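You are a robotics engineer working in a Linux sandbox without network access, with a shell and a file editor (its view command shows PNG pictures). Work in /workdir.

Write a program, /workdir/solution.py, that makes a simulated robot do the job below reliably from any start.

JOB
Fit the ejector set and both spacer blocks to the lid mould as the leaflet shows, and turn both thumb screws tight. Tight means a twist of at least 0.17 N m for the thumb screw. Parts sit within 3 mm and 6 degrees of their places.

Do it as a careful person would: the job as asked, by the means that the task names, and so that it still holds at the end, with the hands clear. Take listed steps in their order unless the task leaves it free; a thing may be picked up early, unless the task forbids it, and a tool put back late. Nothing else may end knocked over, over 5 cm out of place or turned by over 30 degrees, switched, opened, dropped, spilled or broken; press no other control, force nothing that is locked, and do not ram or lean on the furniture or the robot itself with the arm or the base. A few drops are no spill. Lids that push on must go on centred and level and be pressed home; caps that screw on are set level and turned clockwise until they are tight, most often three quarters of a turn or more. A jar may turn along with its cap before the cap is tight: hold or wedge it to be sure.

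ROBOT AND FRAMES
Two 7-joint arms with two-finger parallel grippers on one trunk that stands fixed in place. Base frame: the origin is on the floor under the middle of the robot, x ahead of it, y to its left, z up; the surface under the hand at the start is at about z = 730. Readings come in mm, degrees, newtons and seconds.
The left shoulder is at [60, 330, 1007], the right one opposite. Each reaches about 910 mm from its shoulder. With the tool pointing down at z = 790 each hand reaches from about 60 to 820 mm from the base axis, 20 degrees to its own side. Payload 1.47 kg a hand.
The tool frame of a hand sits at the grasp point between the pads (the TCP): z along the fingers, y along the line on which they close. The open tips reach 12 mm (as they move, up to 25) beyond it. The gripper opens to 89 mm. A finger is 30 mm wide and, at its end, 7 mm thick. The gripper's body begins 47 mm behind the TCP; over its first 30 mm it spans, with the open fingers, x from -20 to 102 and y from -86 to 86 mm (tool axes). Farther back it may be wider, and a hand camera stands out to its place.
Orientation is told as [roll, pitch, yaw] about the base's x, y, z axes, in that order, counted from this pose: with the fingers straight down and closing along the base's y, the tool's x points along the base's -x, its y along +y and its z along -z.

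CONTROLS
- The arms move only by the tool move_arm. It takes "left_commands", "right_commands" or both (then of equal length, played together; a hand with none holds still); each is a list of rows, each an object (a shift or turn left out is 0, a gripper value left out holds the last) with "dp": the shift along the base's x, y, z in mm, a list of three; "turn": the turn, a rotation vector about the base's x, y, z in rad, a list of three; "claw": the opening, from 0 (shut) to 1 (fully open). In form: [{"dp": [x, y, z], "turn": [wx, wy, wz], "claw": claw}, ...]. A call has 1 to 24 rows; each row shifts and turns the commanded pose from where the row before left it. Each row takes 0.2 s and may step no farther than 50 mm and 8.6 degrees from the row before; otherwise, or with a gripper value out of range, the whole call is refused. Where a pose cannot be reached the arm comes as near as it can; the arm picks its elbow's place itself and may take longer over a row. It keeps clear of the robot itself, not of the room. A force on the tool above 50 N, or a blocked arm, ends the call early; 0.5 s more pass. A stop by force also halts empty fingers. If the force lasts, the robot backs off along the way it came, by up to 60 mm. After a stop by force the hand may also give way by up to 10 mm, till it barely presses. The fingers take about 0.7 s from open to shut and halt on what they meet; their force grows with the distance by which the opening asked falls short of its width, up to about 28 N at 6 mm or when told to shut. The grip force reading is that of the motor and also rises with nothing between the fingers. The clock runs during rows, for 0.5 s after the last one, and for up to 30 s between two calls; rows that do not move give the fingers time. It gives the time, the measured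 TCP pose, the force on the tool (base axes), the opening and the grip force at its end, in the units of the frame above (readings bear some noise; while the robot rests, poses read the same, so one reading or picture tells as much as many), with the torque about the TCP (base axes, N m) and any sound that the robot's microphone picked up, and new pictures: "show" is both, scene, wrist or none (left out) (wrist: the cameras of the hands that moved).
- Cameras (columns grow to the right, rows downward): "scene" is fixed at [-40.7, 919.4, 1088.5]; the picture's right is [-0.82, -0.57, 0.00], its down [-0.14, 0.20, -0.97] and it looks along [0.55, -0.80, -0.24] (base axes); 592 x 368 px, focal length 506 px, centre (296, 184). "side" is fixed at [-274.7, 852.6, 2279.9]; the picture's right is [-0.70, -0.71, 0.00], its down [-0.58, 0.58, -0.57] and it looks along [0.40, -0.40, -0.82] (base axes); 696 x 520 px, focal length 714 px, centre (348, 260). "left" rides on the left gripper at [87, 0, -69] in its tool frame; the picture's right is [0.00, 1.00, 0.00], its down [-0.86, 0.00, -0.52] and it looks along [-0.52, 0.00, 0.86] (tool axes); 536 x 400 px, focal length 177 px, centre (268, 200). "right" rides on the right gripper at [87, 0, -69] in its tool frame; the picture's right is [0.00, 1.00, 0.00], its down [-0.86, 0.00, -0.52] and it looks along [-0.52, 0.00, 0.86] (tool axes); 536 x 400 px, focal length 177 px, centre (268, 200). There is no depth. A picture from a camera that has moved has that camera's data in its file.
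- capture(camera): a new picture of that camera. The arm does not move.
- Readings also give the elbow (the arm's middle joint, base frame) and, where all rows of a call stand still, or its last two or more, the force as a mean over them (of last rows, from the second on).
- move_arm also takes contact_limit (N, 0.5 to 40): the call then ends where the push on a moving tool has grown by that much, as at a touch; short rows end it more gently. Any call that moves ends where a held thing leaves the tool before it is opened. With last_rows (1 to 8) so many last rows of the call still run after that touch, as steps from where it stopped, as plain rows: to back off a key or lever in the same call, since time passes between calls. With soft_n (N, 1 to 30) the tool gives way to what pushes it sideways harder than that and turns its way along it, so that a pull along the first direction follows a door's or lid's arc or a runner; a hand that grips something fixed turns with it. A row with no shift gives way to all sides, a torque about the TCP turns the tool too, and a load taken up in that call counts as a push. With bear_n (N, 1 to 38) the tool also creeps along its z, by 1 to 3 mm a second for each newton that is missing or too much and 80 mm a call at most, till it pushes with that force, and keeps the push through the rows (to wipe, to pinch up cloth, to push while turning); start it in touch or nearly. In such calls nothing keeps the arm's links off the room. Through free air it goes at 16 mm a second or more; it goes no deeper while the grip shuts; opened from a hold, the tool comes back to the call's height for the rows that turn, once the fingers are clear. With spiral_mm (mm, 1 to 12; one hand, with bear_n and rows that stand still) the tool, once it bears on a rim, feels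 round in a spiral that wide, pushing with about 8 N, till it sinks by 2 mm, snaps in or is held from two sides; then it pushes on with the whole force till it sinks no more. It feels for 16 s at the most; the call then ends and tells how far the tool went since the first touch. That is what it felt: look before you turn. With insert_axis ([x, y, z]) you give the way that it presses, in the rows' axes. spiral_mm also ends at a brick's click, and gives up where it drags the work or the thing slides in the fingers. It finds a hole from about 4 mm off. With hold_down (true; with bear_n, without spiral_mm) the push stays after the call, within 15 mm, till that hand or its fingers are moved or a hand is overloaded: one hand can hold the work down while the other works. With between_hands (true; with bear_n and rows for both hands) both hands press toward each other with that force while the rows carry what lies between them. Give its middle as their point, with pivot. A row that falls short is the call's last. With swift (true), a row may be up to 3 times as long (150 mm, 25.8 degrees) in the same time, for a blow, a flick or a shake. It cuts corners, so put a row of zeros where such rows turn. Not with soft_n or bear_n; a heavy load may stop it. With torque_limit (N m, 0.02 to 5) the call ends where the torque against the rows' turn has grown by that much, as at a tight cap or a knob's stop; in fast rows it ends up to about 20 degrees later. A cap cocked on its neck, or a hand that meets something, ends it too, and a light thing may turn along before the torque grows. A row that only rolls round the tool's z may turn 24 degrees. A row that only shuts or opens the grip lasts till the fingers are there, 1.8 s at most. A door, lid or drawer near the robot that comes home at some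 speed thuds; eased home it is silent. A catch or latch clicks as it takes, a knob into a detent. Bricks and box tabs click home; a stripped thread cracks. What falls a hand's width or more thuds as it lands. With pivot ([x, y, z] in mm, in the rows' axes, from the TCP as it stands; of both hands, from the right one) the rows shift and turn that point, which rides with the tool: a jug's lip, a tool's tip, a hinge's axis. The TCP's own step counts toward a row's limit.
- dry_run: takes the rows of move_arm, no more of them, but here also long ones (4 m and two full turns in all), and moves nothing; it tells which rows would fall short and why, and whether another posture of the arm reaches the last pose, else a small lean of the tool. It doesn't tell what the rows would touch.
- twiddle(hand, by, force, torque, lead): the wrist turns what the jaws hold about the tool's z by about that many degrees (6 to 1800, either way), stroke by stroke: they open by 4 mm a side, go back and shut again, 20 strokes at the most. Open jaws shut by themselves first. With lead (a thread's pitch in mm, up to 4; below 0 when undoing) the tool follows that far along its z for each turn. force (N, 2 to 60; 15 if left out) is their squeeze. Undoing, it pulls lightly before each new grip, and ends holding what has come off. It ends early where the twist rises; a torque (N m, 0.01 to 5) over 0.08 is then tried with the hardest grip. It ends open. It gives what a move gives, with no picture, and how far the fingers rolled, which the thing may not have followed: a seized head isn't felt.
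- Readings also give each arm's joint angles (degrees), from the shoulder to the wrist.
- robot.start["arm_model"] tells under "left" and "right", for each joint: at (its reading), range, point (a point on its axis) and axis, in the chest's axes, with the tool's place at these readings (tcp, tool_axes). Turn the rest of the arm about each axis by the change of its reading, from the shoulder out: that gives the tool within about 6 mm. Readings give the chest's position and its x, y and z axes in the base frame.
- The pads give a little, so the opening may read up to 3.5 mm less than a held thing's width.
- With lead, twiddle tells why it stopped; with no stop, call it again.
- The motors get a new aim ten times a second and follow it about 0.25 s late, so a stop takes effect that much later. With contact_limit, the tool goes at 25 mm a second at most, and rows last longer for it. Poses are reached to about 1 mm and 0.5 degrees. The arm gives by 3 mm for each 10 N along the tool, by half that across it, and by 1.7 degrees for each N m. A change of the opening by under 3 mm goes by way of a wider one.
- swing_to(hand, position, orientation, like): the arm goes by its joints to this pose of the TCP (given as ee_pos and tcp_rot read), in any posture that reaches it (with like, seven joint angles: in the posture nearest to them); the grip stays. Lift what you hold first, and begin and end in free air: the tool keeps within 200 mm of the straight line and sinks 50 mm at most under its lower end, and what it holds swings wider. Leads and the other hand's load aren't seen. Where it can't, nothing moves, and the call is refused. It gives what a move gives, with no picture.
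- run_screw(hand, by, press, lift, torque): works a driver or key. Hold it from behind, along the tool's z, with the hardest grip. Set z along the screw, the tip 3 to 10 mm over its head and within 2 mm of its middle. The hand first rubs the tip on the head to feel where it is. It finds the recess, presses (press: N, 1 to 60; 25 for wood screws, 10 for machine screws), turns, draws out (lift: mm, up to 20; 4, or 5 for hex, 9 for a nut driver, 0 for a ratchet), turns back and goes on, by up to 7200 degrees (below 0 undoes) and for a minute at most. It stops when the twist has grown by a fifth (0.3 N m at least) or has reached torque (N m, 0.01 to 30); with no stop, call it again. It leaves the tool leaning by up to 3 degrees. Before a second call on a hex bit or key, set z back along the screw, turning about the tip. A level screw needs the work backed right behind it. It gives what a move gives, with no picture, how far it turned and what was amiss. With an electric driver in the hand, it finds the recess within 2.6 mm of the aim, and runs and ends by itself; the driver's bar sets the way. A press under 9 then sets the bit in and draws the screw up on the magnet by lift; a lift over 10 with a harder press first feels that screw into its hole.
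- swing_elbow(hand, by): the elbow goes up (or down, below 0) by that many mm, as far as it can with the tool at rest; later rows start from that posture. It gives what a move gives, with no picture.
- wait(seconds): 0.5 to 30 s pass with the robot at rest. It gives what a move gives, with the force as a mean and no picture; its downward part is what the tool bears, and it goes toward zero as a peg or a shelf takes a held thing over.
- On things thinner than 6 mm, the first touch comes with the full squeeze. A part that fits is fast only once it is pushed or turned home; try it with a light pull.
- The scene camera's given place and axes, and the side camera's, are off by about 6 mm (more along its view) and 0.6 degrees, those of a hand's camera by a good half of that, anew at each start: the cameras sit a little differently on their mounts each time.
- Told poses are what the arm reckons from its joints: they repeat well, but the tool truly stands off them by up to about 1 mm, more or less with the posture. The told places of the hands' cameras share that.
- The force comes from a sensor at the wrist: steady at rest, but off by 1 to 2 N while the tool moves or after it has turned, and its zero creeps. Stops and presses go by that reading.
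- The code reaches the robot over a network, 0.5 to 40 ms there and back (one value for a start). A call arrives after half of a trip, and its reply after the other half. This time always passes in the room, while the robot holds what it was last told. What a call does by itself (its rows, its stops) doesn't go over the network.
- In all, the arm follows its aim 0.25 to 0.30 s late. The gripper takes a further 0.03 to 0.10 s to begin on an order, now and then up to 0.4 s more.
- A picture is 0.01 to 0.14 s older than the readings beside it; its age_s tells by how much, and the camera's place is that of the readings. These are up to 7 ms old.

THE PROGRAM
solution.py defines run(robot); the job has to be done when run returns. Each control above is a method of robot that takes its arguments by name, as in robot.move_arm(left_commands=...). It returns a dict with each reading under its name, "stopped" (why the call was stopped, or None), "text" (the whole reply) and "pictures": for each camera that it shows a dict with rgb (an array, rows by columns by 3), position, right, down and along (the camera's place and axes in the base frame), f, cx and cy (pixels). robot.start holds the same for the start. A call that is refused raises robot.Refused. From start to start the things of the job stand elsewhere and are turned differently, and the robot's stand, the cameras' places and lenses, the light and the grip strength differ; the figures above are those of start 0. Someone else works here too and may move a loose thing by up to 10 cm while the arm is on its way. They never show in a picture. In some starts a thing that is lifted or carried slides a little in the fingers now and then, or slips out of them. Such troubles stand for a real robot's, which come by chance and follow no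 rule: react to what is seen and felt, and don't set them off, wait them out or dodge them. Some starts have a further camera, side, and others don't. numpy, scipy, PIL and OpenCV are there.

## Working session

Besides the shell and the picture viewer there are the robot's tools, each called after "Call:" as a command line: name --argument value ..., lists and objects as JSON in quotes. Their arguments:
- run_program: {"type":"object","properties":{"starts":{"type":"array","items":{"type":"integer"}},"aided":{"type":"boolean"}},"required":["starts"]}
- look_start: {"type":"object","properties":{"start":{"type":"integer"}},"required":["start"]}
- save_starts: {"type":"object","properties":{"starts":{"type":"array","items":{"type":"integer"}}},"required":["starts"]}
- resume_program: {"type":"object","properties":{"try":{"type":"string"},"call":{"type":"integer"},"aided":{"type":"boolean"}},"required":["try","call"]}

Start 0 reads:
time_s: 0.0
left_ee_pos: [406.2, 495.4, 1068.7]
left_tcp_rot: [0.0, 0.0, 0.1]
left_contact_force: [0.0, 0.0, 0.0]
left_moment: [0.0, 0.0, 0.0]
left_width: 88.7
left_grasp_force: 0.1
left_joint angles: [-31.4, -18.5, 5.0, 118.9, 1.6, 79.5, 153.0]
left_elbow: [25.1, 302.9, 1301.0]
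right_ee_pos: [462.3, 16.0, 1070.6]
right_tcp_rot: [0.0, 0.0, 0.1]
right_contact_force: [0.0, 0.0, 0.0]
right_moment: [0.0, 0.0, 0.0]
right_width: 88.7
right_grasp_force: 0.1
right_joint angles: [31.6, 10.6, 10.3, 87.1, -1.9, 82.5, -138.1]
right_elbow: [144.0, -266.9, 1285.0]
chest position: [-0.2, -0.0, 1007.0]
chest axes: [[1.0, 0.0004, 0.0], [-0.0004, 1.0, 0.0], [0.0, 0.0, 1.0]]
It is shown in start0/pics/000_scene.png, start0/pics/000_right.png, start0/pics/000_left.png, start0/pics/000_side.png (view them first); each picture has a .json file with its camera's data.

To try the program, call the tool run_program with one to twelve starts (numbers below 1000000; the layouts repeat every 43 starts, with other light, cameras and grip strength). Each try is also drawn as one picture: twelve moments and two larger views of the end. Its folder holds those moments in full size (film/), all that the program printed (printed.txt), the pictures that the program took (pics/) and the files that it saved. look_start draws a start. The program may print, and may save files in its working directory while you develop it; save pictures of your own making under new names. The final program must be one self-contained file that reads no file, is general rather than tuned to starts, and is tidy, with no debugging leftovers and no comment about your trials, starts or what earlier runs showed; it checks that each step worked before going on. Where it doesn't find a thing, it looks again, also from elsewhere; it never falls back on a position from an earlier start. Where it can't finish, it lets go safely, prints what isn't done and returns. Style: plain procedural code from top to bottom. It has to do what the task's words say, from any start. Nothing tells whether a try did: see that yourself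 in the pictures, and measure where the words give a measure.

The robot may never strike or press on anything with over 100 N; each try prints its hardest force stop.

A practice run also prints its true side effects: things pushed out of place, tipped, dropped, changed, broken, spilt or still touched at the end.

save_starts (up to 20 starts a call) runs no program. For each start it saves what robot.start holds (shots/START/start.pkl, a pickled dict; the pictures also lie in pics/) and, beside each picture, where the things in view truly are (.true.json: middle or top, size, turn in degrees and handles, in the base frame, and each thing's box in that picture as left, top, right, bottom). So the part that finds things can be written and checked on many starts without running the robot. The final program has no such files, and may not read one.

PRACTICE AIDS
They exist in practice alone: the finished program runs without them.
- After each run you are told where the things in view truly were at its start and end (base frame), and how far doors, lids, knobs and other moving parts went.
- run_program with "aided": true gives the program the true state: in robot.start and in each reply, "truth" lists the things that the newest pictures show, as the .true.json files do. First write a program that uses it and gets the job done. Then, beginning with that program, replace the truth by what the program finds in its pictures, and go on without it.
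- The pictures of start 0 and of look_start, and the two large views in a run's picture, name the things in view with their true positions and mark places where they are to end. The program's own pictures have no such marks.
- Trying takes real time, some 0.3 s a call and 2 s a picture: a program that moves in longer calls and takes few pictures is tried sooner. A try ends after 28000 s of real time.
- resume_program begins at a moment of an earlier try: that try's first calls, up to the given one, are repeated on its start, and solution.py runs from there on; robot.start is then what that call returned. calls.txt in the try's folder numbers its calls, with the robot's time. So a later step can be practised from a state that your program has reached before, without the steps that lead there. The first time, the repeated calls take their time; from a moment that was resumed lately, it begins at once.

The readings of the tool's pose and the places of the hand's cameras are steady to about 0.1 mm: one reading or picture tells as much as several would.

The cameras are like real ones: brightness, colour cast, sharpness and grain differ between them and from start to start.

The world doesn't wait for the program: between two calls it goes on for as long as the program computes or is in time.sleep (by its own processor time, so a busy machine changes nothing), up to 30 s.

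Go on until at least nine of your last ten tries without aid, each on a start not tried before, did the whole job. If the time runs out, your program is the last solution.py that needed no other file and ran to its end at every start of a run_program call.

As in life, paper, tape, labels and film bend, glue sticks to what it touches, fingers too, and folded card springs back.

```bash
cd /workdir && ls -laR . | head -50 && cat start0/pics/*.json; nproc; free -g; python3 -c "import cv2, scipy, numpy; print(cv2.__version__, scipy.__version__, numpy.__version__)"
```

```text
.:
total 16
drwxr-xr-x  4 agent agent 4096 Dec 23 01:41 .
drwxr-xr-x 22 root  root  4096 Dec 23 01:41 ..
drwxr-xr-x  2 agent agent 4096 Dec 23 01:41 pics
drwxr-xr-x  3 agent agent 4096 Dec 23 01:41 start0

./pics:
total 8
drwxr-xr-x 2 agent agent 4096 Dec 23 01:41 .
drwxr-xr-x 4 agent agent 4096 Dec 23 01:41 ..

./start0:
total 12
drwxr-xr-x 3 agent agent 4096 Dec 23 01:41 .
drwxr-xr-x 4 agent agent 4096 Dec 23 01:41 ..
drwxr-xr-x 2 agent agent 4096 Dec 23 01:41 pics

./start0/pics:
total 1552
drwxr-xr-x 2 agent agent   4096 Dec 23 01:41 .
drwxr-xr-x 3 agent agent   4096 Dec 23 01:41 ..
-rw-r--r-- 1 agent agent    192 Jan  1  1970 000_left.json
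-rw-r--r-- 1 agent agent 288006 Jan  1  1970 000_left.png
-rw-r--r-- 1 agent agent    193 Jan  1  1970 000_right.json
-rw-r--r-- 1 agent agent 305905 Jan  1  1970 000_right.png
-rw-r--r-- 1 agent agent    197 Jan  1  1970 000_scene.json
-rw-r--r-- 1 agent agent 338126 Jan  1  1970 000_scene.png
-rw-r--r-- 1 agent agent    198 Jan  1  1970 000_side.json
-rw-r--r-- 1 agent agent 624985 Jan  1  1970 000_side.png
{"position": [320.0, 495.0, 1137.6], "right": [0.0002, 1.0, -0.001], "down": [0.8553, 0.0003, 0.5181], "along": [0.5181, -0.001, -0.8553], "f": 176.9, "cx": 268.0, "cy": 200.0, "age_s": 0.046}{"position": [375.1, 14.9, 1140.1], "right": [-0.0004, 1.0, -0.0002], "down": [0.8555, 0.0005, 0.5179], "along": [0.5179, 0.0001, -0.8555], "f": 176.9, "cx": 268.0, "cy": 200.0, "age_s": 0.032}{"position": [-40.7, 919.4, 1088.5], "right": [-0.8217, -0.5699, 0.0], "down": [-0.1355, 0.1954, -0.9713], "along": [0.5536, -0.7981, -0.2378], "f": 505.5, "cx": 296.0, "cy": 184.0, "age_s": 0.044}{"position": [-274.7, 852.6, 2279.9], "right": [-0.7046, -0.7096, 0.0], "down": [-0.5846, 0.5804, -0.5669], "along": [0.4023, -0.3994, -0.8238], "f": 714.3, "cx": 348.0, "cy": 260.0, "age_s": 0.072}2
               total        used        free      shared  buff/cache   available
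Mem:               3           0           3           0           0           3
Swap:              0           0           0
4.12.0 1.16.1 2.3.5
```

View /workdir/start0/pics/000_scene.png

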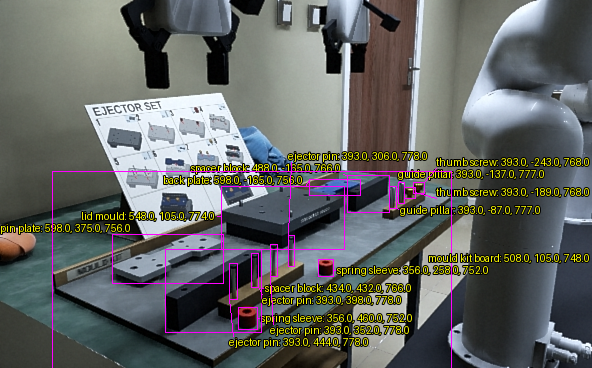

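View /workdir/start0/pics/000_right.png

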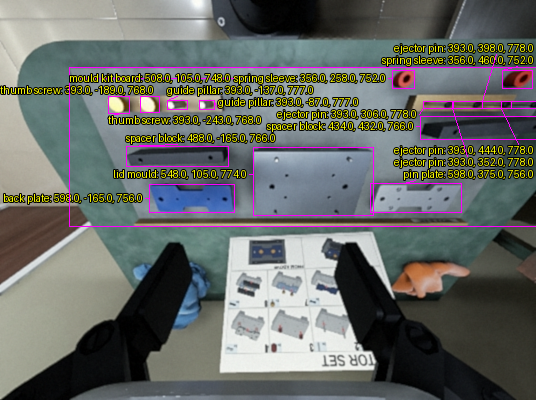

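View /workdir/start0/pics/000_left.png

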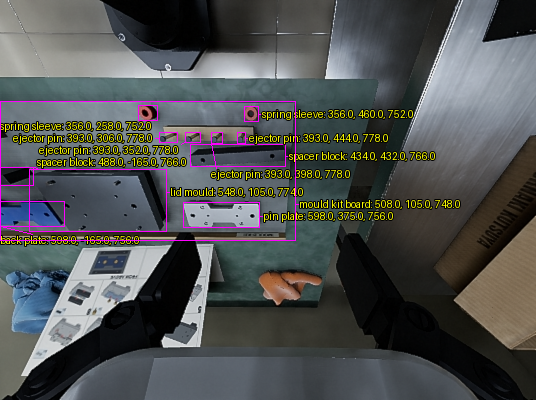

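View /workdir/start0/pics/000_side.png

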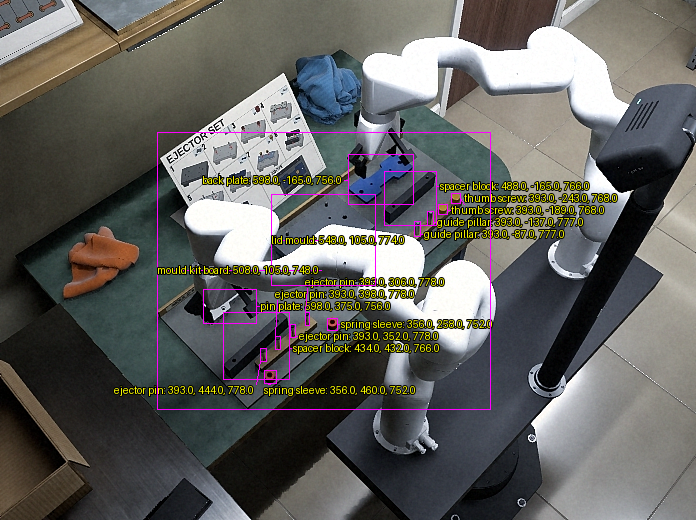

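Call:
save_starts --starts '[0,1,2,3,4,5,6,7,8,9,10,11,12,13,14,15,16,17,18,19]'

```text
shots/0: start.pkl, pics/000_scene.true.json, pics/000_right.true.json, pics/000_left.true.json, pics/000_side.true.json
shots/1: start.pkl, pics/000_scene.true.json, pics/000_right.true.json, pics/000_left.true.json, pics/000_side.true.json
shots/2: start.pkl, pics/000_scene.true.json, pics/000_right.true.json, pics/000_left.true.json, pics/000_side.true.json
shots/3: start.pkl, pics/000_scene.true.json, pics/000_right.true.json, pics/000_left.true.json, pics/000_side.true.json
shots/4: start.pkl, pics/000_scene.true.json, pics/000_right.true.json, pics/000_left.true.json, pics/000_side.true.json
shots/5: start.pkl, pics/000_scene.true.json, pics/000_right.true.json, pics/000_left.true.json, pics/000_side.true.json
shots/6: start.pkl, pics/000_scene.true.json, pics/000_right.true.json, pics/000_left.true.json, pics/000_side.true.json
shots/7: start.pkl, pics/000_scene.true.json, pics/000_right.true.json, pics/000_left.true.json, pics/000_side.true.json
shots/8: start.pkl, pics/000_scene.true.json, pics/000_right.true.json, pics/000_left.true.json, pics/000_side.true.json
shots/9: start.pkl, pics/000_scene.true.json, pics/000_right.true.json, pics/000_left.true.json, pics/000_side.true.json
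shots/10: start.pkl, pics/000_scene.true.json, pics/000_right.true.json, pics/000_left.true.json, pics/000_side.true.json
shots/11: start.pkl, pics/000_scene.true.json, pics/000_right.true.json, pics/000_left.true.json, pics/000_side.true.json
shots/12: start.pkl, pics/000_scene.true.json, pics/000_right.true.json, pics/000_left.true.json, pics/000_side.true.json
shots/13: start.pkl, pics/000_scene.true.json, pics/000_right.true.json, pics/000_left.true.json, pics/000_side.true.json
shots/14: start.pkl, pics/000_scene.true.json, pics/000_right.true.json, pics/000_left.true.json, pics/000_side.true.json
shots/15: start.pkl, pics/000_scene.true.json, pics/000_right.true.json, pics/000_left.true.json, pics/000_side.true.json
shots/16: start.pkl, pics/000_scene.true.json, pics/000_right.true.json, pics/000_left.true.json, pics/000_side.true.json
shots/17: start.pkl, pics/000_scene.true.json, pics/000_right.true.json, pics/000_left.true.json, pics/000_side.true.json
shots/18: start.pkl, pics/000_scene.true.json, pics/000_right.true.json, pics/000_left.true.json, pics/000_side.true.json
shots/19: start.pkl, pics/000_scene.true.json, pics/000_right.true.json, pics/000_left.true.json, pics/000_side.true.json
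```

```bash
cd /workdir && ls -R shots/0 && cat shots/0/pics/000_right.true.json && python3 -c "
import pickle
d=pickle.load(open('shots/0/start.pkl','rb'))
for k,v in d.items():
    if k=='pictures':
        for c,p in v.items(): print(c,{a:(b if a!='rgb' else b.shape) for a,b in p.items()})
    else: print(k,repr(v))
"
```

```text
shots/0:
pics
start.pkl

shots/0/pics:
000_left.json
000_left.png
000_left.true.json
000_right.json
000_right.png
000_right.true.json
000_scene.json
000_scene.png
000_scene.true.json
000_side.json
000_side.png
000_side.true.json
{"time_s": 0.0, "things": [{"name": "pin plate", "centre": [598.0, 375.0, 756.0], "size": [190.0, 74.0, 10.0], "yaw": -90.0, "tilt": 0, "foot_top_z": [751.0, 761.0], "box": [370, 183, 461, 212]}, {"name": "back plate", "centre": [598.0, -165.0, 756.0], "size": [190.0, 74.0, 10.0], "yaw": -90.0, "tilt": 0, "foot_top_z": [751.0, 761.0], "box": [149, 184, 234, 212]}, {"name": "guide pillar", "centre": [393.0, -87.0, 777.0], "size": [12.0, 12.0, 70.0], "yaw": -90.0, "tilt": 0, "foot_top_z": [742.0, 812.0], "box": [199, 100, 214, 109]}, {"name": "spring sleeve", "centre": [356.0, 460.0, 752.0], "size": [25.0, 25.0, 20.0], "yaw": 96.0, "tilt": 0, "foot_top_z": [742.0, 762.0], "box": [502, 70, 532, 88]}, {"name": "spacer block", "centre": [434.0, 432.0, 766.0], "size": [190.0, 22.0, 48.0], "yaw": -86.0, "tilt": 0, "foot_top_z": [742.0, 790.0], "box": [420, 116, 536, 139]}, {"name": "guide pillar", "centre": [393.0, -137.0, 777.0], "size": [12.0, 12.0, 70.0], "yaw": -90.0, "tilt": 0, "foot_top_z": [742.0, 812.0], "box": [167, 100, 187, 109]}, {"name": "spring sleeve", "centre": [356.0, 258.0, 752.0], "size": [25.0, 25.0, 20.0], "yaw": 65.0, "tilt": 0, "foot_top_z": [742.0, 762.0], "box": [392, 70, 414, 88]}, {"name": "spacer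 block", "centre": [488.0, -165.0, 766.0], "size": [190.0, 22.0, 48.0], "yaw": -88.0, "tilt": 0, "foot_top_z": [742.0, 790.0], "box": [126, 146, 228, 166]}, {"name": "ejector pin", "centre": [393.0, 444.0, 778.0], "size": [10.0, 10.0, 72.0], "yaw": -90.0, "tilt": 0, "foot_top_z": [742.0, 814.0], "box": [501, 101, 536, 108]}, {"name": "ejector pin", "centre": [393.0, 398.0, 778.0], "size": [10.0, 10.0, 72.0], "yaw": -90.0, "tilt": 0, "foot_top_z": [742.0, 814.0], "box": [482, 101, 511, 108]}, {"name": "ejector pin", "centre": [393.0, 352.0, 778.0], "size": [10.0, 10.0, 72.0], "yaw": -90.0, "tilt": 0, "foot_top_z": [742.0, 814.0], "box": [452, 101, 482, 108]}, {"name": "ejector pin", "centre": [393.0, 306.0, 778.0], "size": [10.0, 10.0, 72.0], "yaw": -90.0, "tilt": 0, "foot_top_z": [742.0, 814.0], "box": [423, 101, 453, 108]}, {"name": "thumb screw", "centre": [393.0, -189.0, 768.0], "size": [25.0, 25.0, 38.0], "yaw": -90.0, "tilt": 0, "foot_top_z": [749.0, 787.0], "box": [140, 96, 159, 112]}, {"name": "thumb screw", "centre": [393.0, -243.0, 768.0], "size": [25.0, 25.0, 38.0], "yaw": -90.0, "tilt": 0, "foot_top_z": [749.0, 787.0], "box": [108, 96, 129, 113]}, {"name": "lid mould", "centre": [548.0, 105.0, 774.0], "size": [230.0, 150.0, 65.0], "yaw": -90.0, "tilt": 0, "foot_top_z": [742.0, 807.0], "box": [253, 147, 373, 215]}, {"name": "mould kit board", "centre": [508.0, 105.0, 748.0], "size": [880.0, 340.0, 36.0], "yaw": -90.0, "tilt": 0, "foot_top_z": [730.0, 766.0], "box": [69, 67, 536, 226]}]}stopped None
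text 'time_s: 0.0\nleft_ee_pos: [406.2, 495.4, 1068.7]\nleft_tcp_rot: [0.0, 0.0, 0.1]\nleft_contact_force: [0.0, 0.0, 0.0]\nleft_moment: [0.0, 0.0, 0.0]\nleft_width: 88.7\nleft_grasp_force: 0.1\nleft_joint angles: [-31.4, -18.5, 5.0, 118.9, 1.6, 79.5, 153.0]\nleft_elbow: [25.1, 302.9, 1301.0]\nright_ee_pos: [462.3, 16.0, 1070.6]\nright_tcp_rot: [0.0, 0.0, 0.1]\nright_contact_force: [0.0, 0.0, 0.0]\nright_moment: [0.0, 0.0, 0.0]\nright_width: 88.7\nright_grasp_force: 0.1\nright_joint angles: [31.6, 10.6, 10.3, 87.1, -1.9, 82.5, -138.1]\nright_elbow: [144.0, -266.9, 1285.0]\nchest position: [-0.2, -0.0, 1007.0]\nchest axes: [[1.0, 0.0004, 0.0], [-0.0004, 1.0, 0.0], [0.0, 0.0, 1.0]]'
time_s 0.0
left_ee_pos [406.2, 495.4, 1068.7]
left_tcp_rot [0.0, 0.0, 0.1]
left_contact_force [0.0, 0.0, 0.0]
left_moment [0.0, 0.0, 0.0]
left_width 88.7
left_grasp_force 0.1
left_joint angles [-31.4, -18.5, 5.0, 118.9, 1.6, 79.5, 153.0]
left_elbow [25.1, 302.9, 1301.0]
right_ee_pos [462.3, 16.0, 1070.6]
right_tcp_rot [0.0, 0.0, 0.1]
right_contact_force [0.0, 0.0, 0.0]
right_moment [0.0, 0.0, 0.0]
right_width 88.7
right_grasp_force 0.1
right_joint angles [31.6, 10.6, 10.3, 87.1, -1.9, 82.5, -138.1]
right_elbow [144.0, -266.9, 1285.0]
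chest position [-0.2, -0.0, 1007.0]
chest axes [[1.0, 0.0004, 0.0], [-0.0004, 1.0, 0.0], [0.0, 0.0, 1.0]]
scene {'position': array([ -40.7,  919.4, 1088.5]), 'right': array([-0.8217, -0.5699,  0.    ]), 'down': array([-0.1355,  0.1954, -0.9713]), 'along': array([ 0.5536, -0.7981, -0.2378]), 'f': 505.5, 'cx': 296.0, 'cy': 184.0, 'age_s': 0.044, 'rgb': (368, 592, 3)}
right {'position': array([ 375.1,   14.9, 1140.1]), 'right': array([-4.e-04,  1.e+00, -2.e-04]), 'down': array([8.555e-01, 5.000e-04, 5.179e-01]), 'along': array([ 5.179e-01,  1.000e-04, -8.555e-01]), 'f': 176.9, 'cx': 268.0, 'cy': 200.0, 'age_s': 0.032, 'rgb': (400, 536, 3)}
left {'position': array([ 320. ,  495. , 1137.6]), 'right': array([ 2.e-04,  1.e+00, -1.e-03]), 'down': array([8.553e-01, 3.000e-04, 5.181e-01]), 'along': array([ 0.5181, -0.001 , -0.8553]), 'f': 176.9, 'cx': 268.0, 'cy': 200.0, 'age_s': 0.046, 'rgb': (400, 536, 3)}
side {'position': array([-274.7,  852.6, 2279.9]), 'right': array([-0.7046, -0.7096,  0.    ]), 'down': array([-0.5846,  0.5804, -0.5669]), 'along': array([ 0.4023, -0.3994, -0.8238]), 'f': 714.3, 'cx': 348.0, 'cy': 260.0, 'age_s': 0.072, 'rgb': (520, 696, 3)}
arm_model {'left': {'at': [-31.41, -18.53, 4.95, 118.91, 1.64, 79.55, 153.02], 'range': [[-175.0, 175.0], [-116.0, 118.0], [-175.0, 175.0], [-3.0, 181.0], [-175.0, 175.0], [-95.0, 178.0], [-175.0, 175.0]], 'point': [[60.0, 330.0, 0.0], [60.0, 330.0, 0.0], [-19.5, 281.5, 277.8], [25.2, 303.5, 294.4], [338.8, 460.8, 308.5], [338.8, 460.8, 308.5], [406.6, 495.3, 211.5]], 'axis': [[0.0, 0.0, -1.0], [-0.5211, 0.8535, 0.0], [0.2712, 0.1656, -0.9482], [-0.4493, 0.893, 0.0274], [-0.8763, -0.4465, 0.1813], [-0.4541, 0.891, -0.0006], [-0.0004, 0.0005, 1.0]], 'slides': [False, False, False, False, False, False, False], 'tcp': [406.6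, 495.2, 61.7], 'tool_axes': [[-1.0, -0.0005, -0.0004], [-0.0005, 1.0, -0.0005], [0.0004, -0.0005, -1.0]]}, 'right': {'at': [31.61, 10.61, 10.3, 87.08, -1.91, 82.47, -138.07], 'range': [[-175.0, 175.0], [-116.0, 118.0], [-175.0, 175.0], [-3.0, 181.0], [-175.0, 175.0], [-95.0, 178.0], [-175.0, 175.0]], 'point': [[60.0, -330.0, 0.0], [60.0, -330.0, 0.0], [105.9, -301.7, 288.0], [144.3, -267.1, 278.5], [405.9, -35.1, 310.4], [405.9, -35.1, 310.4], [462.4, 15.7, 213.5]], 'axis': [[0.0, 0.0, 1.0], [-0.5242, 0.8516, 0.0], [0.1568, 0.0965, 0.9829], [-0.6654, 0.7458, 0.0329], [0.7369, 0.6632, -0.1309], [-0.669, 0.7433, -0.0001], [0.0002, 0.0, -1.0]], 'slides': [False, False, False, False, False, False, False], 'tcp': [462.4, 15.8, 63.7], 'tool_axes': [[-1.0, -0.0011, -0.0002], [-0.0011, 1.0, 0.0], [0.0002, 0.0, -1.0]]}}
```

Call:
save_starts --starts '[20,21,22,23,24,25,26,27,28,29,30]'

```text
shots/20: start.pkl, pics/000_scene.true.json, pics/000_right.true.json, pics/000_left.true.json, pics/000_side.true.json
shots/21: start.pkl, pics/000_scene.true.json, pics/000_right.true.json, pics/000_left.true.json, pics/000_side.true.json
shots/22: start.pkl, pics/000_scene.true.json, pics/000_right.true.json, pics/000_left.true.json, pics/000_side.true.json
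shots/23: start.pkl, pics/000_scene.true.json, pics/000_right.true.json, pics/000_left.true.json, pics/000_side.true.json
shots/24: start.pkl, pics/000_scene.true.json, pics/000_right.true.json, pics/000_left.true.json, pics/000_side.true.json
shots/25: start.pkl, pics/000_scene.true.json, pics/000_right.true.json, pics/000_left.true.json, pics/000_side.true.json
shots/26: start.pkl, pics/000_scene.true.json, pics/000_right.true.json, pics/000_left.true.json, pics/000_side.true.json
shots/27: start.pkl, pics/000_scene.true.json, pics/000_right.true.json, pics/000_left.true.json, pics/000_side.true.json
shots/28: start.pkl, pics/000_scene.true.json, pics/000_right.true.json, pics/000_left.true.json, pics/000_side.true.json
shots/29: start.pkl, pics/000_scene.true.json, pics/000_right.true.json, pics/000_left.true.json, pics/000_side.true.json
shots/30: start.pkl, pics/000_scene.true.json, pics/000_right.true.json, pics/000_left.true.json, pics/000_side.true.json
```

```bash
cd /workdir && mkdir -p dev && cat > dev/layouts.py <<'E'
import json,glob,pickle,numpy as np
for s in range(31):
    th={}
    for f in glob.glob(f'shots/{s}/pics/*.true.json'):
        for t in json.load(open(f))['things']:
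            th[(t['name'],tuple(t['centre']))]=t
    d=pickle.load(open(f'shots/{s}/start.pkl','rb'))
    b=[t for t in th.values() if t['name']=='mould kit board'][0]
    a=np.radians(b['yaw']+90);R=np.array([[np.cos(a),np.sin(a)],[-np.sin(a),np.cos(a)]])
    print(s,'board',b['centre'],b['yaw'],b['size'],'L',d['left_ee_pos'],'R',d['right_ee_pos'],list(d['pictures']),d['chest position'],d['pictures']['left']['f'],d['pictures']['right']['f'])
    if s<8:
      for k in sorted(th):
        t=th[k]
        print('    ',t['name'],np.round(R@(np.array(t['centre'][:2])-b['centre'][:2])),t['foot_top_z'],t['size'],t['yaw']-b['yaw'])
E
python3 dev/layouts.py
```

```text
0 board [508.0, 105.0, 748.0] -90.0 [880.0, 340.0, 36.0] L [406.2, 495.4, 1068.7] R [462.3, 16.0, 1070.6] ['scene', 'right', 'left', 'side'] [-0.2, -0.0, 1007.0] 176.9 176.9
     back plate [  90. -270.] [751.0, 761.0] [190.0, 74.0, 10.0] 0.0
     ejector pin [-115.  201.] [742.0, 814.0] [10.0, 10.0, 72.0] 0.0
     ejector pin [-115.  247.] [742.0, 814.0] [10.0, 10.0, 72.0] 0.0
     ejector pin [-115.  293.] [742.0, 814.0] [10.0, 10.0, 72.0] 0.0
     ejector pin [-115.  339.] [742.0, 814.0] [10.0, 10.0, 72.0] 0.0
     guide pillar [-115. -242.] [742.0, 812.0] [12.0, 12.0, 70.0] 0.0
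     guide pillar [-115. -192.] [742.0, 812.0] [12.0, 12.0, 70.0] 0.0
     lid mould [40.  0.] [742.0, 807.0] [230.0, 150.0, 65.0] 0.0
     mould kit board [0. 0.] [730.0, 766.0] [880.0, 340.0, 36.0] 0.0
     pin plate [ 90. 270.] [751.0, 761.0] [190.0, 74.0, 10.0] 0.0
     spacer block [-74. 327.] [742.0, 790.0] [190.0, 22.0, 48.0] 4.0
     spacer block [ -20. -270.] [742.0, 790.0] [190.0, 22.0, 48.0] 2.0
     spring sleeve [-152.  153.] [742.0, 762.0] [25.0, 25.0, 20.0] 155.0
     spring sleeve [-152.  355.] [742.0, 762.0] [25.0, 25.0, 20.0] 186.0
     thumb screw [-115. -348.] [749.0, 787.0] [25.0, 25.0, 38.0] 0.0
     thumb screw [-115. -294.] [749.0, 787.0] [25.0, 25.0, 38.0] 0.0
1 board [458.0, 55.0, 748.0] -90.0 [880.0, 340.0, 36.0] L [399.2, 234.0, 1044.5] R [382.7, -84.8, 1064.7] ['scene', 'right', 'left', 'side'] [0.1, -0.1, 1007.0] 176.9 176.9
     back plate [  90. -270.] [751.0, 761.0] [190.0, 74.0, 10.0] 0.0
     ejector pin [-115.  201.] [742.0, 814.0] [10.0, 10.0, 72.0] 0.0
     ejector pin [-115.  247.] [742.0, 814.0] [10.0, 10.0, 72.0] 0.0
     ejector pin [-115.  293.] [742.0, 814.0] [10.0, 10.0, 72.0] 0.0
     ejector pin [-115.  339.] [742.0, 814.0] [10.0, 10.0, 72.0] 0.0
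     guide pillar [-115. -242.] [742.0, 812.0] [12.0, 12.0, 70.0] 0.0
     guide pillar [-115. -192.] [742.0, 812.0] [12.0, 12.0, 70.0] 0.0
     lid mould [40.  0.] [742.0, 807.0] [230.0, 150.0, 65.0] 0.0
     mould kit board [0. 0.] [730.0, 766.0] [880.0, 340.0, 36.0] 0.0
     pin plate [ 90. 270.] [751.0, 761.0] [190.0, 74.0, 10.0] 0.0
     spacer block [-21. 247.] [742.0, 790.0] [190.0, 22.0, 48.0] 179.0
     spacer block [ -20. -270.] [742.0, 790.0] [190.0, 22.0, 48.0] 2.0
     spring sleeve [-202. -317.] [725.0, 758.0] [25.0, 25.0, 20.0] 196.0
     spring sleeve [-101.   -3.] [742.0, 762.0] [25.0, 25.0, 20.0] 10.0
     thumb screw [-115. -348.] [749.0, 787.0] [25.0, 25.0, 38.0] 0.0
     thumb screw [-115. -294.] [749.0, 787.0] [25.0, 25.0, 38.0] 0.0
2 board [408.0, 5.0, 748.0] -90.0 [880.0, 340.0, 36.0] L [389.4, 364.6, 1088.0] R [461.5, -37.1, 1110.8] ['scene', 'right', 'left', 'side'] [-0.1, 0.1, 1007.0] 176.9 176.9
     back plate [  90. -270.] [751.0, 761.0] [190.0, 74.0, 10.0] 0.0
     ejector pin [-115.  201.] [742.0, 814.0] [10.0, 10.0, 72.0] 0.0
     ejector pin [-115.  247.] [742.0, 814.0] [10.0, 10.0, 72.0] 0.0
     ejector pin [-115.  293.] [742.0, 814.0] [10.0, 10.0, 72.0] 0.0
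     ejector pin [-115.  339.] [742.0, 814.0] [10.0, 10.0, 72.0] 0.0
     guide pillar [-115. -242.] [742.0, 812.0] [12.0, 12.0, 70.0] 0.0
     guide pillar [-115. -192.] [742.0, 812.0] [12.0, 12.0, 70.0] 0.0
     lid mould [40.  0.] [742.0, 807.0] [230.0, 150.0, 65.0] 0.0
     mould kit board [0. 0.] [730.0, 766.0] [880.0, 340.0, 36.0] 0.0
     pin plate [ 90. 270.] [751.0, 761.0] [190.0, 74.0, 10.0] 0.0
     spacer block [-20. 270.] [742.0, 790.0] [190.0, 22.0, 48.0] -2.0
     spacer block [  11. -375.] [742.0, 790.0] [190.0, 22.0, 48.0] 175.0
     spring sleeve [-168.  347.] [742.0, 762.0] [25.0, 25.0, 20.0] -23.0
     spring sleeve [-150.  -81.] [742.0, 762.0] [25.0, 25.0, 20.0] 111.0
     thumb screw [-115. -348.] [749.0, 787.0] [25.0, 25.0, 38.0] 0.0
     thumb screw [-115. -294.] [749.0, 787.0] [25.0, 25.0, 38.0] 0.0
3 board [558.0, 5.0, 748.0] -90.0 [880.0, 340.0, 36.0] L [422.5, 189.4, 1076.7] R [427.9, -175.6, 1064.4] ['scene', 'right', 'left', 'side'] [0.0, -0.1, 1006.9] 176.9 176.9
     back plate [  90. -270.] [751.0, 761.0] [190.0, 74.0, 10.0] 0.0
     ejector pin [-115.  201.] [742.0, 814.0] [10.0, 10.0, 72.0] 0.0
     ejector pin [-115.  247.] [742.0, 814.0] [10.0, 10.0, 72.0] 0.0
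     ejector pin [-115.  293.] [742.0, 814.0] [10.0, 10.0, 72.0] 0.0
     ejector pin [-115.  339.] [742.0, 814.0] [10.0, 10.0, 72.0] 0.0
     guide pillar [-115. -242.] [742.0, 812.0] [12.0, 12.0, 70.0] 0.0
     guide pillar [-115. -192.] [742.0, 812.0] [12.0, 12.0, 70.0] 0.0
     lid mould [40.  0.] [742.0, 807.0] [230.0, 150.0, 65.0] 0.0
     mould kit board [0. 0.] [730.0, 766.0] [880.0, 340.0, 36.0] 0.0
     pin plate [ 90. 270.] [751.0, 761.0] [190.0, 74.0, 10.0] 0.0
     spacer block [-59. 288.] [742.0, 790.0] [190.0, 22.0, 48.0] 191.0
     spacer block [ -15. -328.] [742.0, 790.0] [190.0, 22.0, 48.0] 178.0
     spring sleeve [ -63. -364.] [742.0, 762.0] [25.0, 25.0, 20.0] 116.0
     spring sleeve [ 24. 268.] [742.0, 762.0] [25.0, 25.0, 20.0] 13.0
     thumb screw [-115. -348.] [749.0, 787.0] [25.0, 25.0, 38.0] 0.0
     thumb screw [-115. -294.] [749.0, 787.0] [25.0, 25.0, 38.0] 0.0
4 board [408.0, 105.0, 748.0] -90.0 [880.0, 340.0, 36.0] L [404.1, 381.1, 1090.2] R [462.7, -8.6, 1037.7] ['scene', 'right', 'left', 'side'] [-0.0, -0.1, 1007.0] 176.9 176.9
     back plate [  90. -270.] [751.0, 761.0] [190.0, 74.0, 10.0] 0.0
     ejector pin [-115.  201.] [742.0, 814.0] [10.0, 10.0, 72.0] 0.0
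     ejector pin [-115.  247.] [742.0, 814.0] [10.0, 10.0, 72.0] 0.0
     ejector pin [-115.  293.] [742.0, 814.0] [10.0, 10.0, 72.0] 0.0
     ejector pin [-115.  339.] [742.0, 814.0] [10.0, 10.0, 72.0] 0.0
     guide pillar [-115. -242.] [742.0, 812.0] [12.0, 12.0, 70.0] 0.0
     guide pillar [-115. -192.] [742.0, 812.0] [12.0, 12.0, 70.0] 0.0
     lid mould [40.  0.] [742.0, 807.0] [230.0, 150.0, 65.0] 0.0
     mould kit board [0. 0.] [730.0, 766.0] [880.0, 340.0, 36.0] 0.0
     pin plate [ 90. 270.] [751.0, 761.0] [190.0, 74.0, 10.0] 0.0
     spacer block [-65. 420.] [742.0, 790.0] [190.0, 22.0, 48.0] -56.0
     spacer block [ -20. -270.] [742.0, 790.0] [190.0, 22.0, 48.0] 2.0
     spring sleeve [-191. -204.] [730.0, 750.0] [25.0, 25.0, 20.0] -5.0
     spring sleeve [-156.  -87.] [742.0, 762.0] [25.0, 25.0, 20.0] 196.0
     thumb screw [-115. -348.] [749.0, 787.0] [25.0, 25.0, 38.0] 0.0
     thumb screw [-115. -294.] [749.0, 787.0] [25.0, 25.0, 38.0] 0.0
5 board [458.0, 105.0, 748.0] -90.0 [880.0, 340.0, 36.0] L [351.8, 300.3, 1109.7] R [462.5, 4.9, 1074.2] ['scene', 'right', 'left', 'side'] [0.1, -0.0, 1007.0] 176.9 176.9
     back plate [  90. -270.] [751.0, 761.0] [190.0, 74.0, 10.0] 0.0
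     ejector pin [-115.  201.] [742.0, 814.0] [10.0, 10.0, 72.0] 0.0
     ejector pin [-115.  247.] [742.0, 814.0] [10.0, 10.0, 72.0] 0.0
     ejector pin [-115.  293.] [742.0, 814.0] [10.0, 10.0, 72.0] 0.0
     ejector pin [-115.  339.] [742.0, 814.0] [10.0, 10.0, 72.0] 0.0
     guide pillar [-115. -242.] [742.0, 812.0] [12.0, 12.0, 70.0] 0.0
     guide pillar [-115. -192.] [742.0, 812.0] [12.0, 12.0, 70.0] 0.0
     lid mould [40.  0.] [742.0, 807.0] [230.0, 150.0, 65.0] 0.0
     mould kit board [0. 0.] [730.0, 766.0] [880.0, 340.0, 36.0] 0.0
     pin plate [ 90. 270.] [751.0, 761.0] [190.0, 74.0, 10.0] 0.0
     spacer block [-152. -319.] [742.0, 790.0] [190.0, 22.0, 48.0] 180.0
     spacer block [-66. 405.] [742.0, 790.0] [190.0, 22.0, 48.0] -77.0
     spring sleeve [-145.  -96.] [742.0, 762.0] [25.0, 25.0, 20.0] 121.0
     spring sleeve [-145.  -34.] [742.0, 762.0] [25.0, 25.0, 20.0] 105.0
     thumb screw [-115. -348.] [749.0, 787.0] [25.0, 25.0, 38.0] 0.0
     thumb screw [-115. -294.] [749.0, 787.0] [25.0, 25.0, 38.0] 0.0
6 board [508.0, 105.0, 748.0] -90.0 [880.0, 340.0, 36.0] L [410.5, 341.3, 1047.8] R [462.5, 15.1, 1034.1] ['scene', 'right', 'left', 'side'] [0.1, 0.0, 1006.9] 176.9 176.9
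     back plate [  90. -270.] [751.0, 761.0] [190.0, 74.0, 10.0] 0.0
     ejector pin [-115.  201.] [742.0, 814.0] [10.0, 10.0, 72.0] 0.0
     ejector pin [-115.  247.] [742.0, 814.0] [10.0, 10.0, 72.0] 0.0
     ejector pin [-115.  293.] [742.0, 814.0] [10.0, 10.0, 72.0] 0.0
     ejector pin [-115.  339.] [742.0, 814.0] [10.0, 10.0, 72.0] 0.0
     guide pillar [-115. -242.] [742.0, 812.0] [12.0, 12.0, 70.0] 0.0
     guide pillar [-115. -192.] [742.0, 812.0] [12.0, 12.0, 70.0] 0.0
     lid mould [40.  0.] [742.0, 807.0] [230.0, 150.0, 65.0] 0.0
     mould kit board [0. 0.] [730.0, 766.0] [880.0, 340.0, 36.0] 0.0
     pin plate [ 90. 270.] [751.0, 761.0] [190.0, 74.0, 10.0] 0.0
     spacer block [ -75. -430.] [742.0, 790.0] [190.0, 22.0, 48.0] 110.0
     spacer block [-56. 380.] [742.0, 790.0] [190.0, 22.0, 48.0] -5.0
     spring sleeve [-102. -121.] [742.0, 762.0] [25.0, 25.0, 20.0] 239.0
     spring sleeve [-72. 190.] [742.0, 762.0] [25.0, 25.0, 20.0] 261.0
     thumb screw [-115. -348.] [749.0, 787.0] [25.0, 25.0, 38.0] 0.0
     thumb screw [-115. -294.] [749.0, 787.0] [25.0, 25.0, 38.0] 0.0
7 board [508.0, -95.0, 748.0] -90.0 [880.0, 340.0, 36.0] L [423.6, 186.2, 1026.2] R [427.1, -178.4, 1036.5] ['scene', 'right', 'left', 'side'] [-0.1, 0.1, 1007.0] 176.9 176.9
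     back plate [  90. -270.] [751.0, 761.0] [190.0, 74.0, 10.0] 0.0
     ejector pin [-115.  201.] [742.0, 814.0] [10.0, 10.0, 72.0] 0.0
     ejector pin [-115.  247.] [742.0, 814.0] [10.0, 10.0, 72.0] 0.0
     ejector pin [-115.  293.] [742.0, 814.0] [10.0, 10.0, 72.0] 0.0
     ejector pin [-115.  339.] [742.0, 814.0] [10.0, 10.0, 72.0] 0.0
     guide pillar [-115. -242.] [742.0, 812.0] [12.0, 12.0, 70.0] 0.0
     guide pillar [-115. -192.] [742.0, 812.0] [12.0, 12.0, 70.0] 0.0
     lid mould [40.  0.] [742.0, 807.0] [230.0, 150.0, 65.0] 0.0
     mould kit board [0. 0.] [730.0, 766.0] [880.0, 340.0, 36.0] 0.0
     pin plate [ 90. 270.] [751.0, 761.0] [190.0, 74.0, 10.0] 0.0
     spacer block [-72. 343.] [742.0, 790.0] [190.0, 22.0, 48.0] -1.0
     spacer block [ -61. -323.] [742.0, 790.0] [190.0, 22.0, 48.0] 177.0
     spring sleeve [-184.   63.] [730.0, 750.0] [25.0, 25.0, 20.0] -61.0
     spring sleeve [-124.   39.] [742.0, 762.0] [25.0, 25.0, 20.0] -10.0
     thumb screw [-115. -348.] [749.0, 787.0] [25.0, 25.0, 38.0] 0.0
     thumb screw [-115. -294.] [749.0, 787.0] [25.0, 25.0, 38.0] 0.0
8 board [458.0, 5.0, 748.0] -90.0 [880.0, 340.0, 36.0] L [422.5, 326.8, 1015.1] R [488.8, -109.0, 1023.5] ['scene', 'right', 'left', 'side'] [0.2, 0.1, 1006.9] 176.9 176.9
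9 board [508.0, 55.0, 748.0] -90.0 [880.0, 340.0, 36.0] L [394.7, 241.8, 1068.3] R [387.3, -58.9, 1104.2] ['scene', 'right', 'left', 'side'] [0.1, -0.0, 1007.0] 176.9 176.9
10 board [408.0, 5.0, 748.0] -90.0 [880.0, 340.0, 36.0] L [433.8, 162.2, 1014.8] R [419.2, -196.4, 1019.8] ['scene', 'right', 'left', 'side'] [0.0, 0.0, 1007.0] 176.9 176.9
11 board [408.0, 5.0, 748.0] -90.0 [880.0, 340.0, 36.0] L [391.8, 246.0, 1072.4] R [388.7, -46.5, 1085.4] ['scene', 'right', 'left', 'side'] [-0.2, -0.0, 1007.0] 176.9 176.9
12 board [408.0, 5.0, 748.0] -90.0 [880.0, 340.0, 36.0] L [419.0, 196.0, 1070.5] R [429.9, -171.8, 1034.0] ['scene', 'right', 'left', 'side'] [-0.1, -0.2, 1007.2] 176.9 176.9
13 board [508.0, -45.0, 748.0] -90.0 [880.0, 340.0, 36.0] L [409.1, 216.8, 1046.0] R [380.2, -92.7, 1067.5] ['scene', 'right', 'left', 'side'] [-0.1, 0.0, 1007.0] 176.9 176.9
14 board [458.0, -95.0, 748.0] -90.0 [880.0, 340.0, 36.0] L [444.7, 126.6, 1057.0] R [565.7, -323.1, 1004.6] ['scene', 'right', 'left', 'side'] [0.0, 0.1, 1007.1] 176.9 176.9
15 board [508.0, 105.0, 748.0] -90.0 [880.0, 340.0, 36.0] L [380.3, 264.7, 1114.2] R [446.1, -123.1, 1023.7] ['scene', 'right', 'left', 'side'] [-0.1, -0.1, 1006.9] 176.9 176.9
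16 board [458.0, 5.0, 748.0] -90.0 [880.0, 340.0, 36.0] L [354.6, 165.7, 1109.2] R [375.9, -111.6, 1100.2] ['scene', 'right', 'left', 'side'] [-0.1, -0.1, 1007.1] 176.9 176.9
17 board [558.0, -45.0, 748.0] -90.0 [880.0, 340.0, 36.0] L [450.2, 107.5, 1045.6] R [409.1, -215.6, 1075.4] ['scene', 'right', 'left', 'side'] [0.1, 0.1, 1007.2] 176.9 176.9
18 board [458.0, 5.0, 748.0] -90.0 [880.0, 340.0, 36.0] L [410.6, 341.5, 1059.2] R [459.1, -59.0, 1011.4] ['scene', 'right', 'left', 'side'] [0.1, 0.1, 1006.9] 176.9 176.9
19 board [558.0, 5.0, 748.0] -90.0 [880.0, 340.0, 36.0] L [429.0, 317.9, 1028.0] R [456.3, -77.6, 1036.4] ['scene', 'right', 'left', 'side'] [-0.1, -0.1, 1007.0] 176.9 176.9
20 board [608.0, -45.0, 748.0] -90.0 [880.0, 340.0, 36.0] L [410.0, 214.8, 1078.2] R [422.4, -189.4, 1038.1] ['scene', 'right', 'left', 'side'] [0.1, 0.1, 1007.1] 176.9 176.9
21 board [458.0, 5.0, 748.0] -90.0 [880.0, 340.0, 36.0] L [407.7, 219.8, 1068.4] R [444.0, -130.5, 1040.5] ['scene', 'right', 'left', 'side'] [-0.1, -0.0, 1007.1] 176.9 176.9
22 board [408.0, 105.0, 748.0] -90.0 [880.0, 340.0, 36.0] L [376.9, 269.5, 1064.8] R [377.1, -106.1, 1093.0] ['scene', 'right', 'left', 'side'] [-0.1, -0.2, 1007.0] 176.9 176.9
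23 board [508.0, 105.0, 748.0] -90.0 [880.0, 340.0, 36.0] L [470.2, 445.0, 1047.5] R [390.5, -30.9, 1085.8] ['scene', 'right', 'left', 'side'] [0.1, 0.1, 1007.0] 176.9 176.9
24 board [458.0, -45.0, 748.0] -90.0 [880.0, 340.0, 36.0] L [448.6, 239.4, 1026.9] R [372.7, -122.6, 1082.7] ['scene', 'right', 'left', 'side'] [0.1, -0.1, 1007.1] 176.9 176.9
25 board [508.0, 105.0, 748.0] -90.0 [880.0, 340.0, 36.0] L [466.2, 439.2, 1029.6] R [454.6, -88.9, 1037.7] ['scene', 'right', 'left', 'side'] [0.0, 0.0, 1007.0] 176.9 176.9
26 board [458.0, 5.0, 748.0] -90.0 [880.0, 340.0, 36.0] L [481.8, 369.8, 1021.5] R [450.9, -105.7, 1012.7] ['scene', 'right', 'left', 'side'] [0.1, 0.0, 1007.2] 176.9 176.9
27 board [458.0, 55.0, 748.0] -90.0 [880.0, 340.0, 36.0] L [393.7, 243.1, 1069.4] R [459.8, -53.0, 1110.0] ['scene', 'right', 'left', 'side'] [-0.1, -0.0, 1007.1] 176.9 176.9Traceback (most recent call last):
  File "/workdir/dev/layouts.py", line 8, in <module>
    b=[t for t in th.values() if t['name']=='mould kit board'][0]
      ~~~~~~~~~~~~~~~~~~~~~~~~~~~~~~~~~~~~~~~~~~~~~~~~~~~~~~~~^^^
IndexError: list index out of range
```

Call:
save_starts --starts '[31,32,33,34,35,36,37,38,39,40,41,42]'

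```text
shots/31: start.pkl, pics/000_scene.true.json, pics/000_right.true.json, pics/000_left.true.json, pics/000_side.true.json
shots/32: start.pkl, pics/000_scene.true.json, pics/000_right.true.json, pics/000_left.true.json, pics/000_side.true.json
shots/33: start.pkl, pics/000_scene.true.json, pics/000_right.true.json, pics/000_left.true.json, pics/000_side.true.json
shots/34: start.pkl, pics/000_scene.true.json, pics/000_right.true.json, pics/000_left.true.json, pics/000_side.true.json
shots/35: start.pkl, pics/000_scene.true.json, pics/000_right.true.json, pics/000_left.true.json, pics/000_side.true.json
shots/36: start.pkl, pics/000_scene.true.json, pics/000_right.true.json, pics/000_left.true.json, pics/000_side.true.json
shots/37: start.pkl, pics/000_scene.true.json, pics/000_right.true.json, pics/000_left.true.json, pics/000_side.true.json
shots/38: start.pkl, pics/000_scene.true.json, pics/000_right.true.json, pics/000_left.true.json, pics/000_side.true.json
shots/39: start.pkl, pics/000_scene.true.json, pics/000_right.true.json, pics/000_left.true.json, pics/000_side.true.json
shots/40: start.pkl, pics/000_scene.true.json, pics/000_right.true.json, pics/000_left.true.json, pics/000_side.true.json
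shots/41: start.pkl, pics/000_scene.true.json, pics/000_right.true.json, pics/000_left.true.json, pics/000_side.true.json
shots/42: start.pkl, pics/000_scene.true.json, pics/000_right.true.json, pics/000_left.true.json, pics/000_side.true.json
```

```bash
cd /workdir && cat shots/28/pics/*.true.json | head -c 3000
```

```text
{"time_s": 0.0, "things": [{"name": "pin plate", "centre": [598.0, 275.0, 756.0], "size": [190.0, 74.0, 10.0], "yaw": -90.0, "tilt": 0, "foot_top_z": [751.0, 761.0], "box": [91, 244, 167, 265]}, {"name": "back plate", "centre": [598.0, -265.0, 756.0], "size": [190.0, 74.0, 10.0], "yaw": -90.0, "tilt": 0, "foot_top_z": [751.0, 761.0]}, {"name": "guide pillar", "centre": [393.0, -187.0, 777.0], "size": [12.0, 12.0, 70.0], "yaw": -90.0, "tilt": 0, "foot_top_z": [742.0, 812.0]}, {"name": "spring sleeve", "centre": [406.0, 21.0, 752.0], "size": [25.0, 25.0, 20.0], "yaw": 11.0, "tilt": 0, "foot_top_z": [742.0, 762.0]}, {"name": "spacer block", "centre": [347.0, 77.0, 766.0], "size": [190.0, 22.0, 48.0], "yaw": -99.0, "tilt": 0, "foot_top_z": [742.0, 790.0], "box": [0, 162, 47, 187]}, {"name": "guide pillar", "centre": [393.0, -237.0, 777.0], "size": [12.0, 12.0, 70.0], "yaw": -90.0, "tilt": 0, "foot_top_z": [742.0, 812.0]}, {"name": "spring sleeve", "centre": [444.0, 185.0, 752.0], "size": [25.0, 25.0, 20.0], "yaw": -103.0, "tilt": 0, "foot_top_z": [742.0, 762.0], "box": [59, 201, 79, 214]}, {"name": "spacer block", "centre": [418.0, -448.0, 764.0], "size": [190.0, 22.0, 48.0], "yaw": -159.0, "tilt": 13, "foot_top_z": [730.0, 797.0]}, {"name": "ejector pin", "centre": [393.0, 344.0, 778.0], "size": [10.0, 10.0, 72.0], "yaw": -90.0, "tilt": 0, "foot_top_z": [742.0, 814.0], "box": [104, 189, 126, 205]}, {"name": "ejector pin", "centre": [393.0, 298.0, 778.0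], "size": [10.0, 10.0, 72.0], "yaw": -90.0, "tilt": 0, "foot_top_z": [742.0, 814.0], "box": [79, 189, 105, 205]}, {"name": "ejector pin", "centre": [393.0, 252.0, 778.0], "size": [10.0, 10.0, 72.0], "yaw": -90.0, "tilt": 0, "foot_top_z": [742.0, 814.0], "box": [55, 189, 83, 205]}, {"name": "ejector pin", "centre": [393.0, 206.0, 778.0], "size": [10.0, 10.0, 72.0], "yaw": -90.0, "tilt": 0, "foot_top_z": [742.0, 814.0], "box": [30, 189, 62, 205]}, {"name": "thumb screw", "centre": [393.0, -289.0, 768.0], "size": [25.0, 25.0, 38.0], "yaw": -90.0, "tilt": 0, "foot_top_z": [749.0, 787.0]}, {"name": "thumb screw", "centre": [393.0, -343.0, 768.0], "size": [25.0, 25.0, 38.0], "yaw": -90.0, "tilt": 0, "foot_top_z": [749.0, 787.0]}, {"name": "reject base with a missing corner", "centre": [220.0, 710.0, 861.0], "size": [125.0, 80.0, 22.0], "yaw": 98.0, "tilt": 0, "foot_top_z": [850.0, 872.0], "box": [263, 45, 389, 140]}, {"name": "marker pen", "centre": [209.0, 930.0, 859.0], "size": [18.0, 18.0, 120.0], "yaw": -15.0, "tilt": 90, "foot_top_z": [846.0, 872.0], "box": [466, 61, 536, 105]}]}{"time_s": 0.0, "things": [{"name": "pin plate", "centre": [598.0, 275.0, 756.0], "size": [190.0, 74.0, 10.0], "yaw": -90.0, "tilt": 0, "foot_top_z": [751.0, 761.0], "box": [358, 208, 436, 232]}, {"name": "back plate", "centre": [598.0, -265.0, 756.0], "size": [190.0, 74.0, 10.0], "yaw": -90.0, "tilt": 0, "foot_top_z": [751.0, 761.0], "box": [167, 208, 239, 231]}, {"name": "guide pillar", "centre": [393.0, -187.0, 777.0], "size
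```

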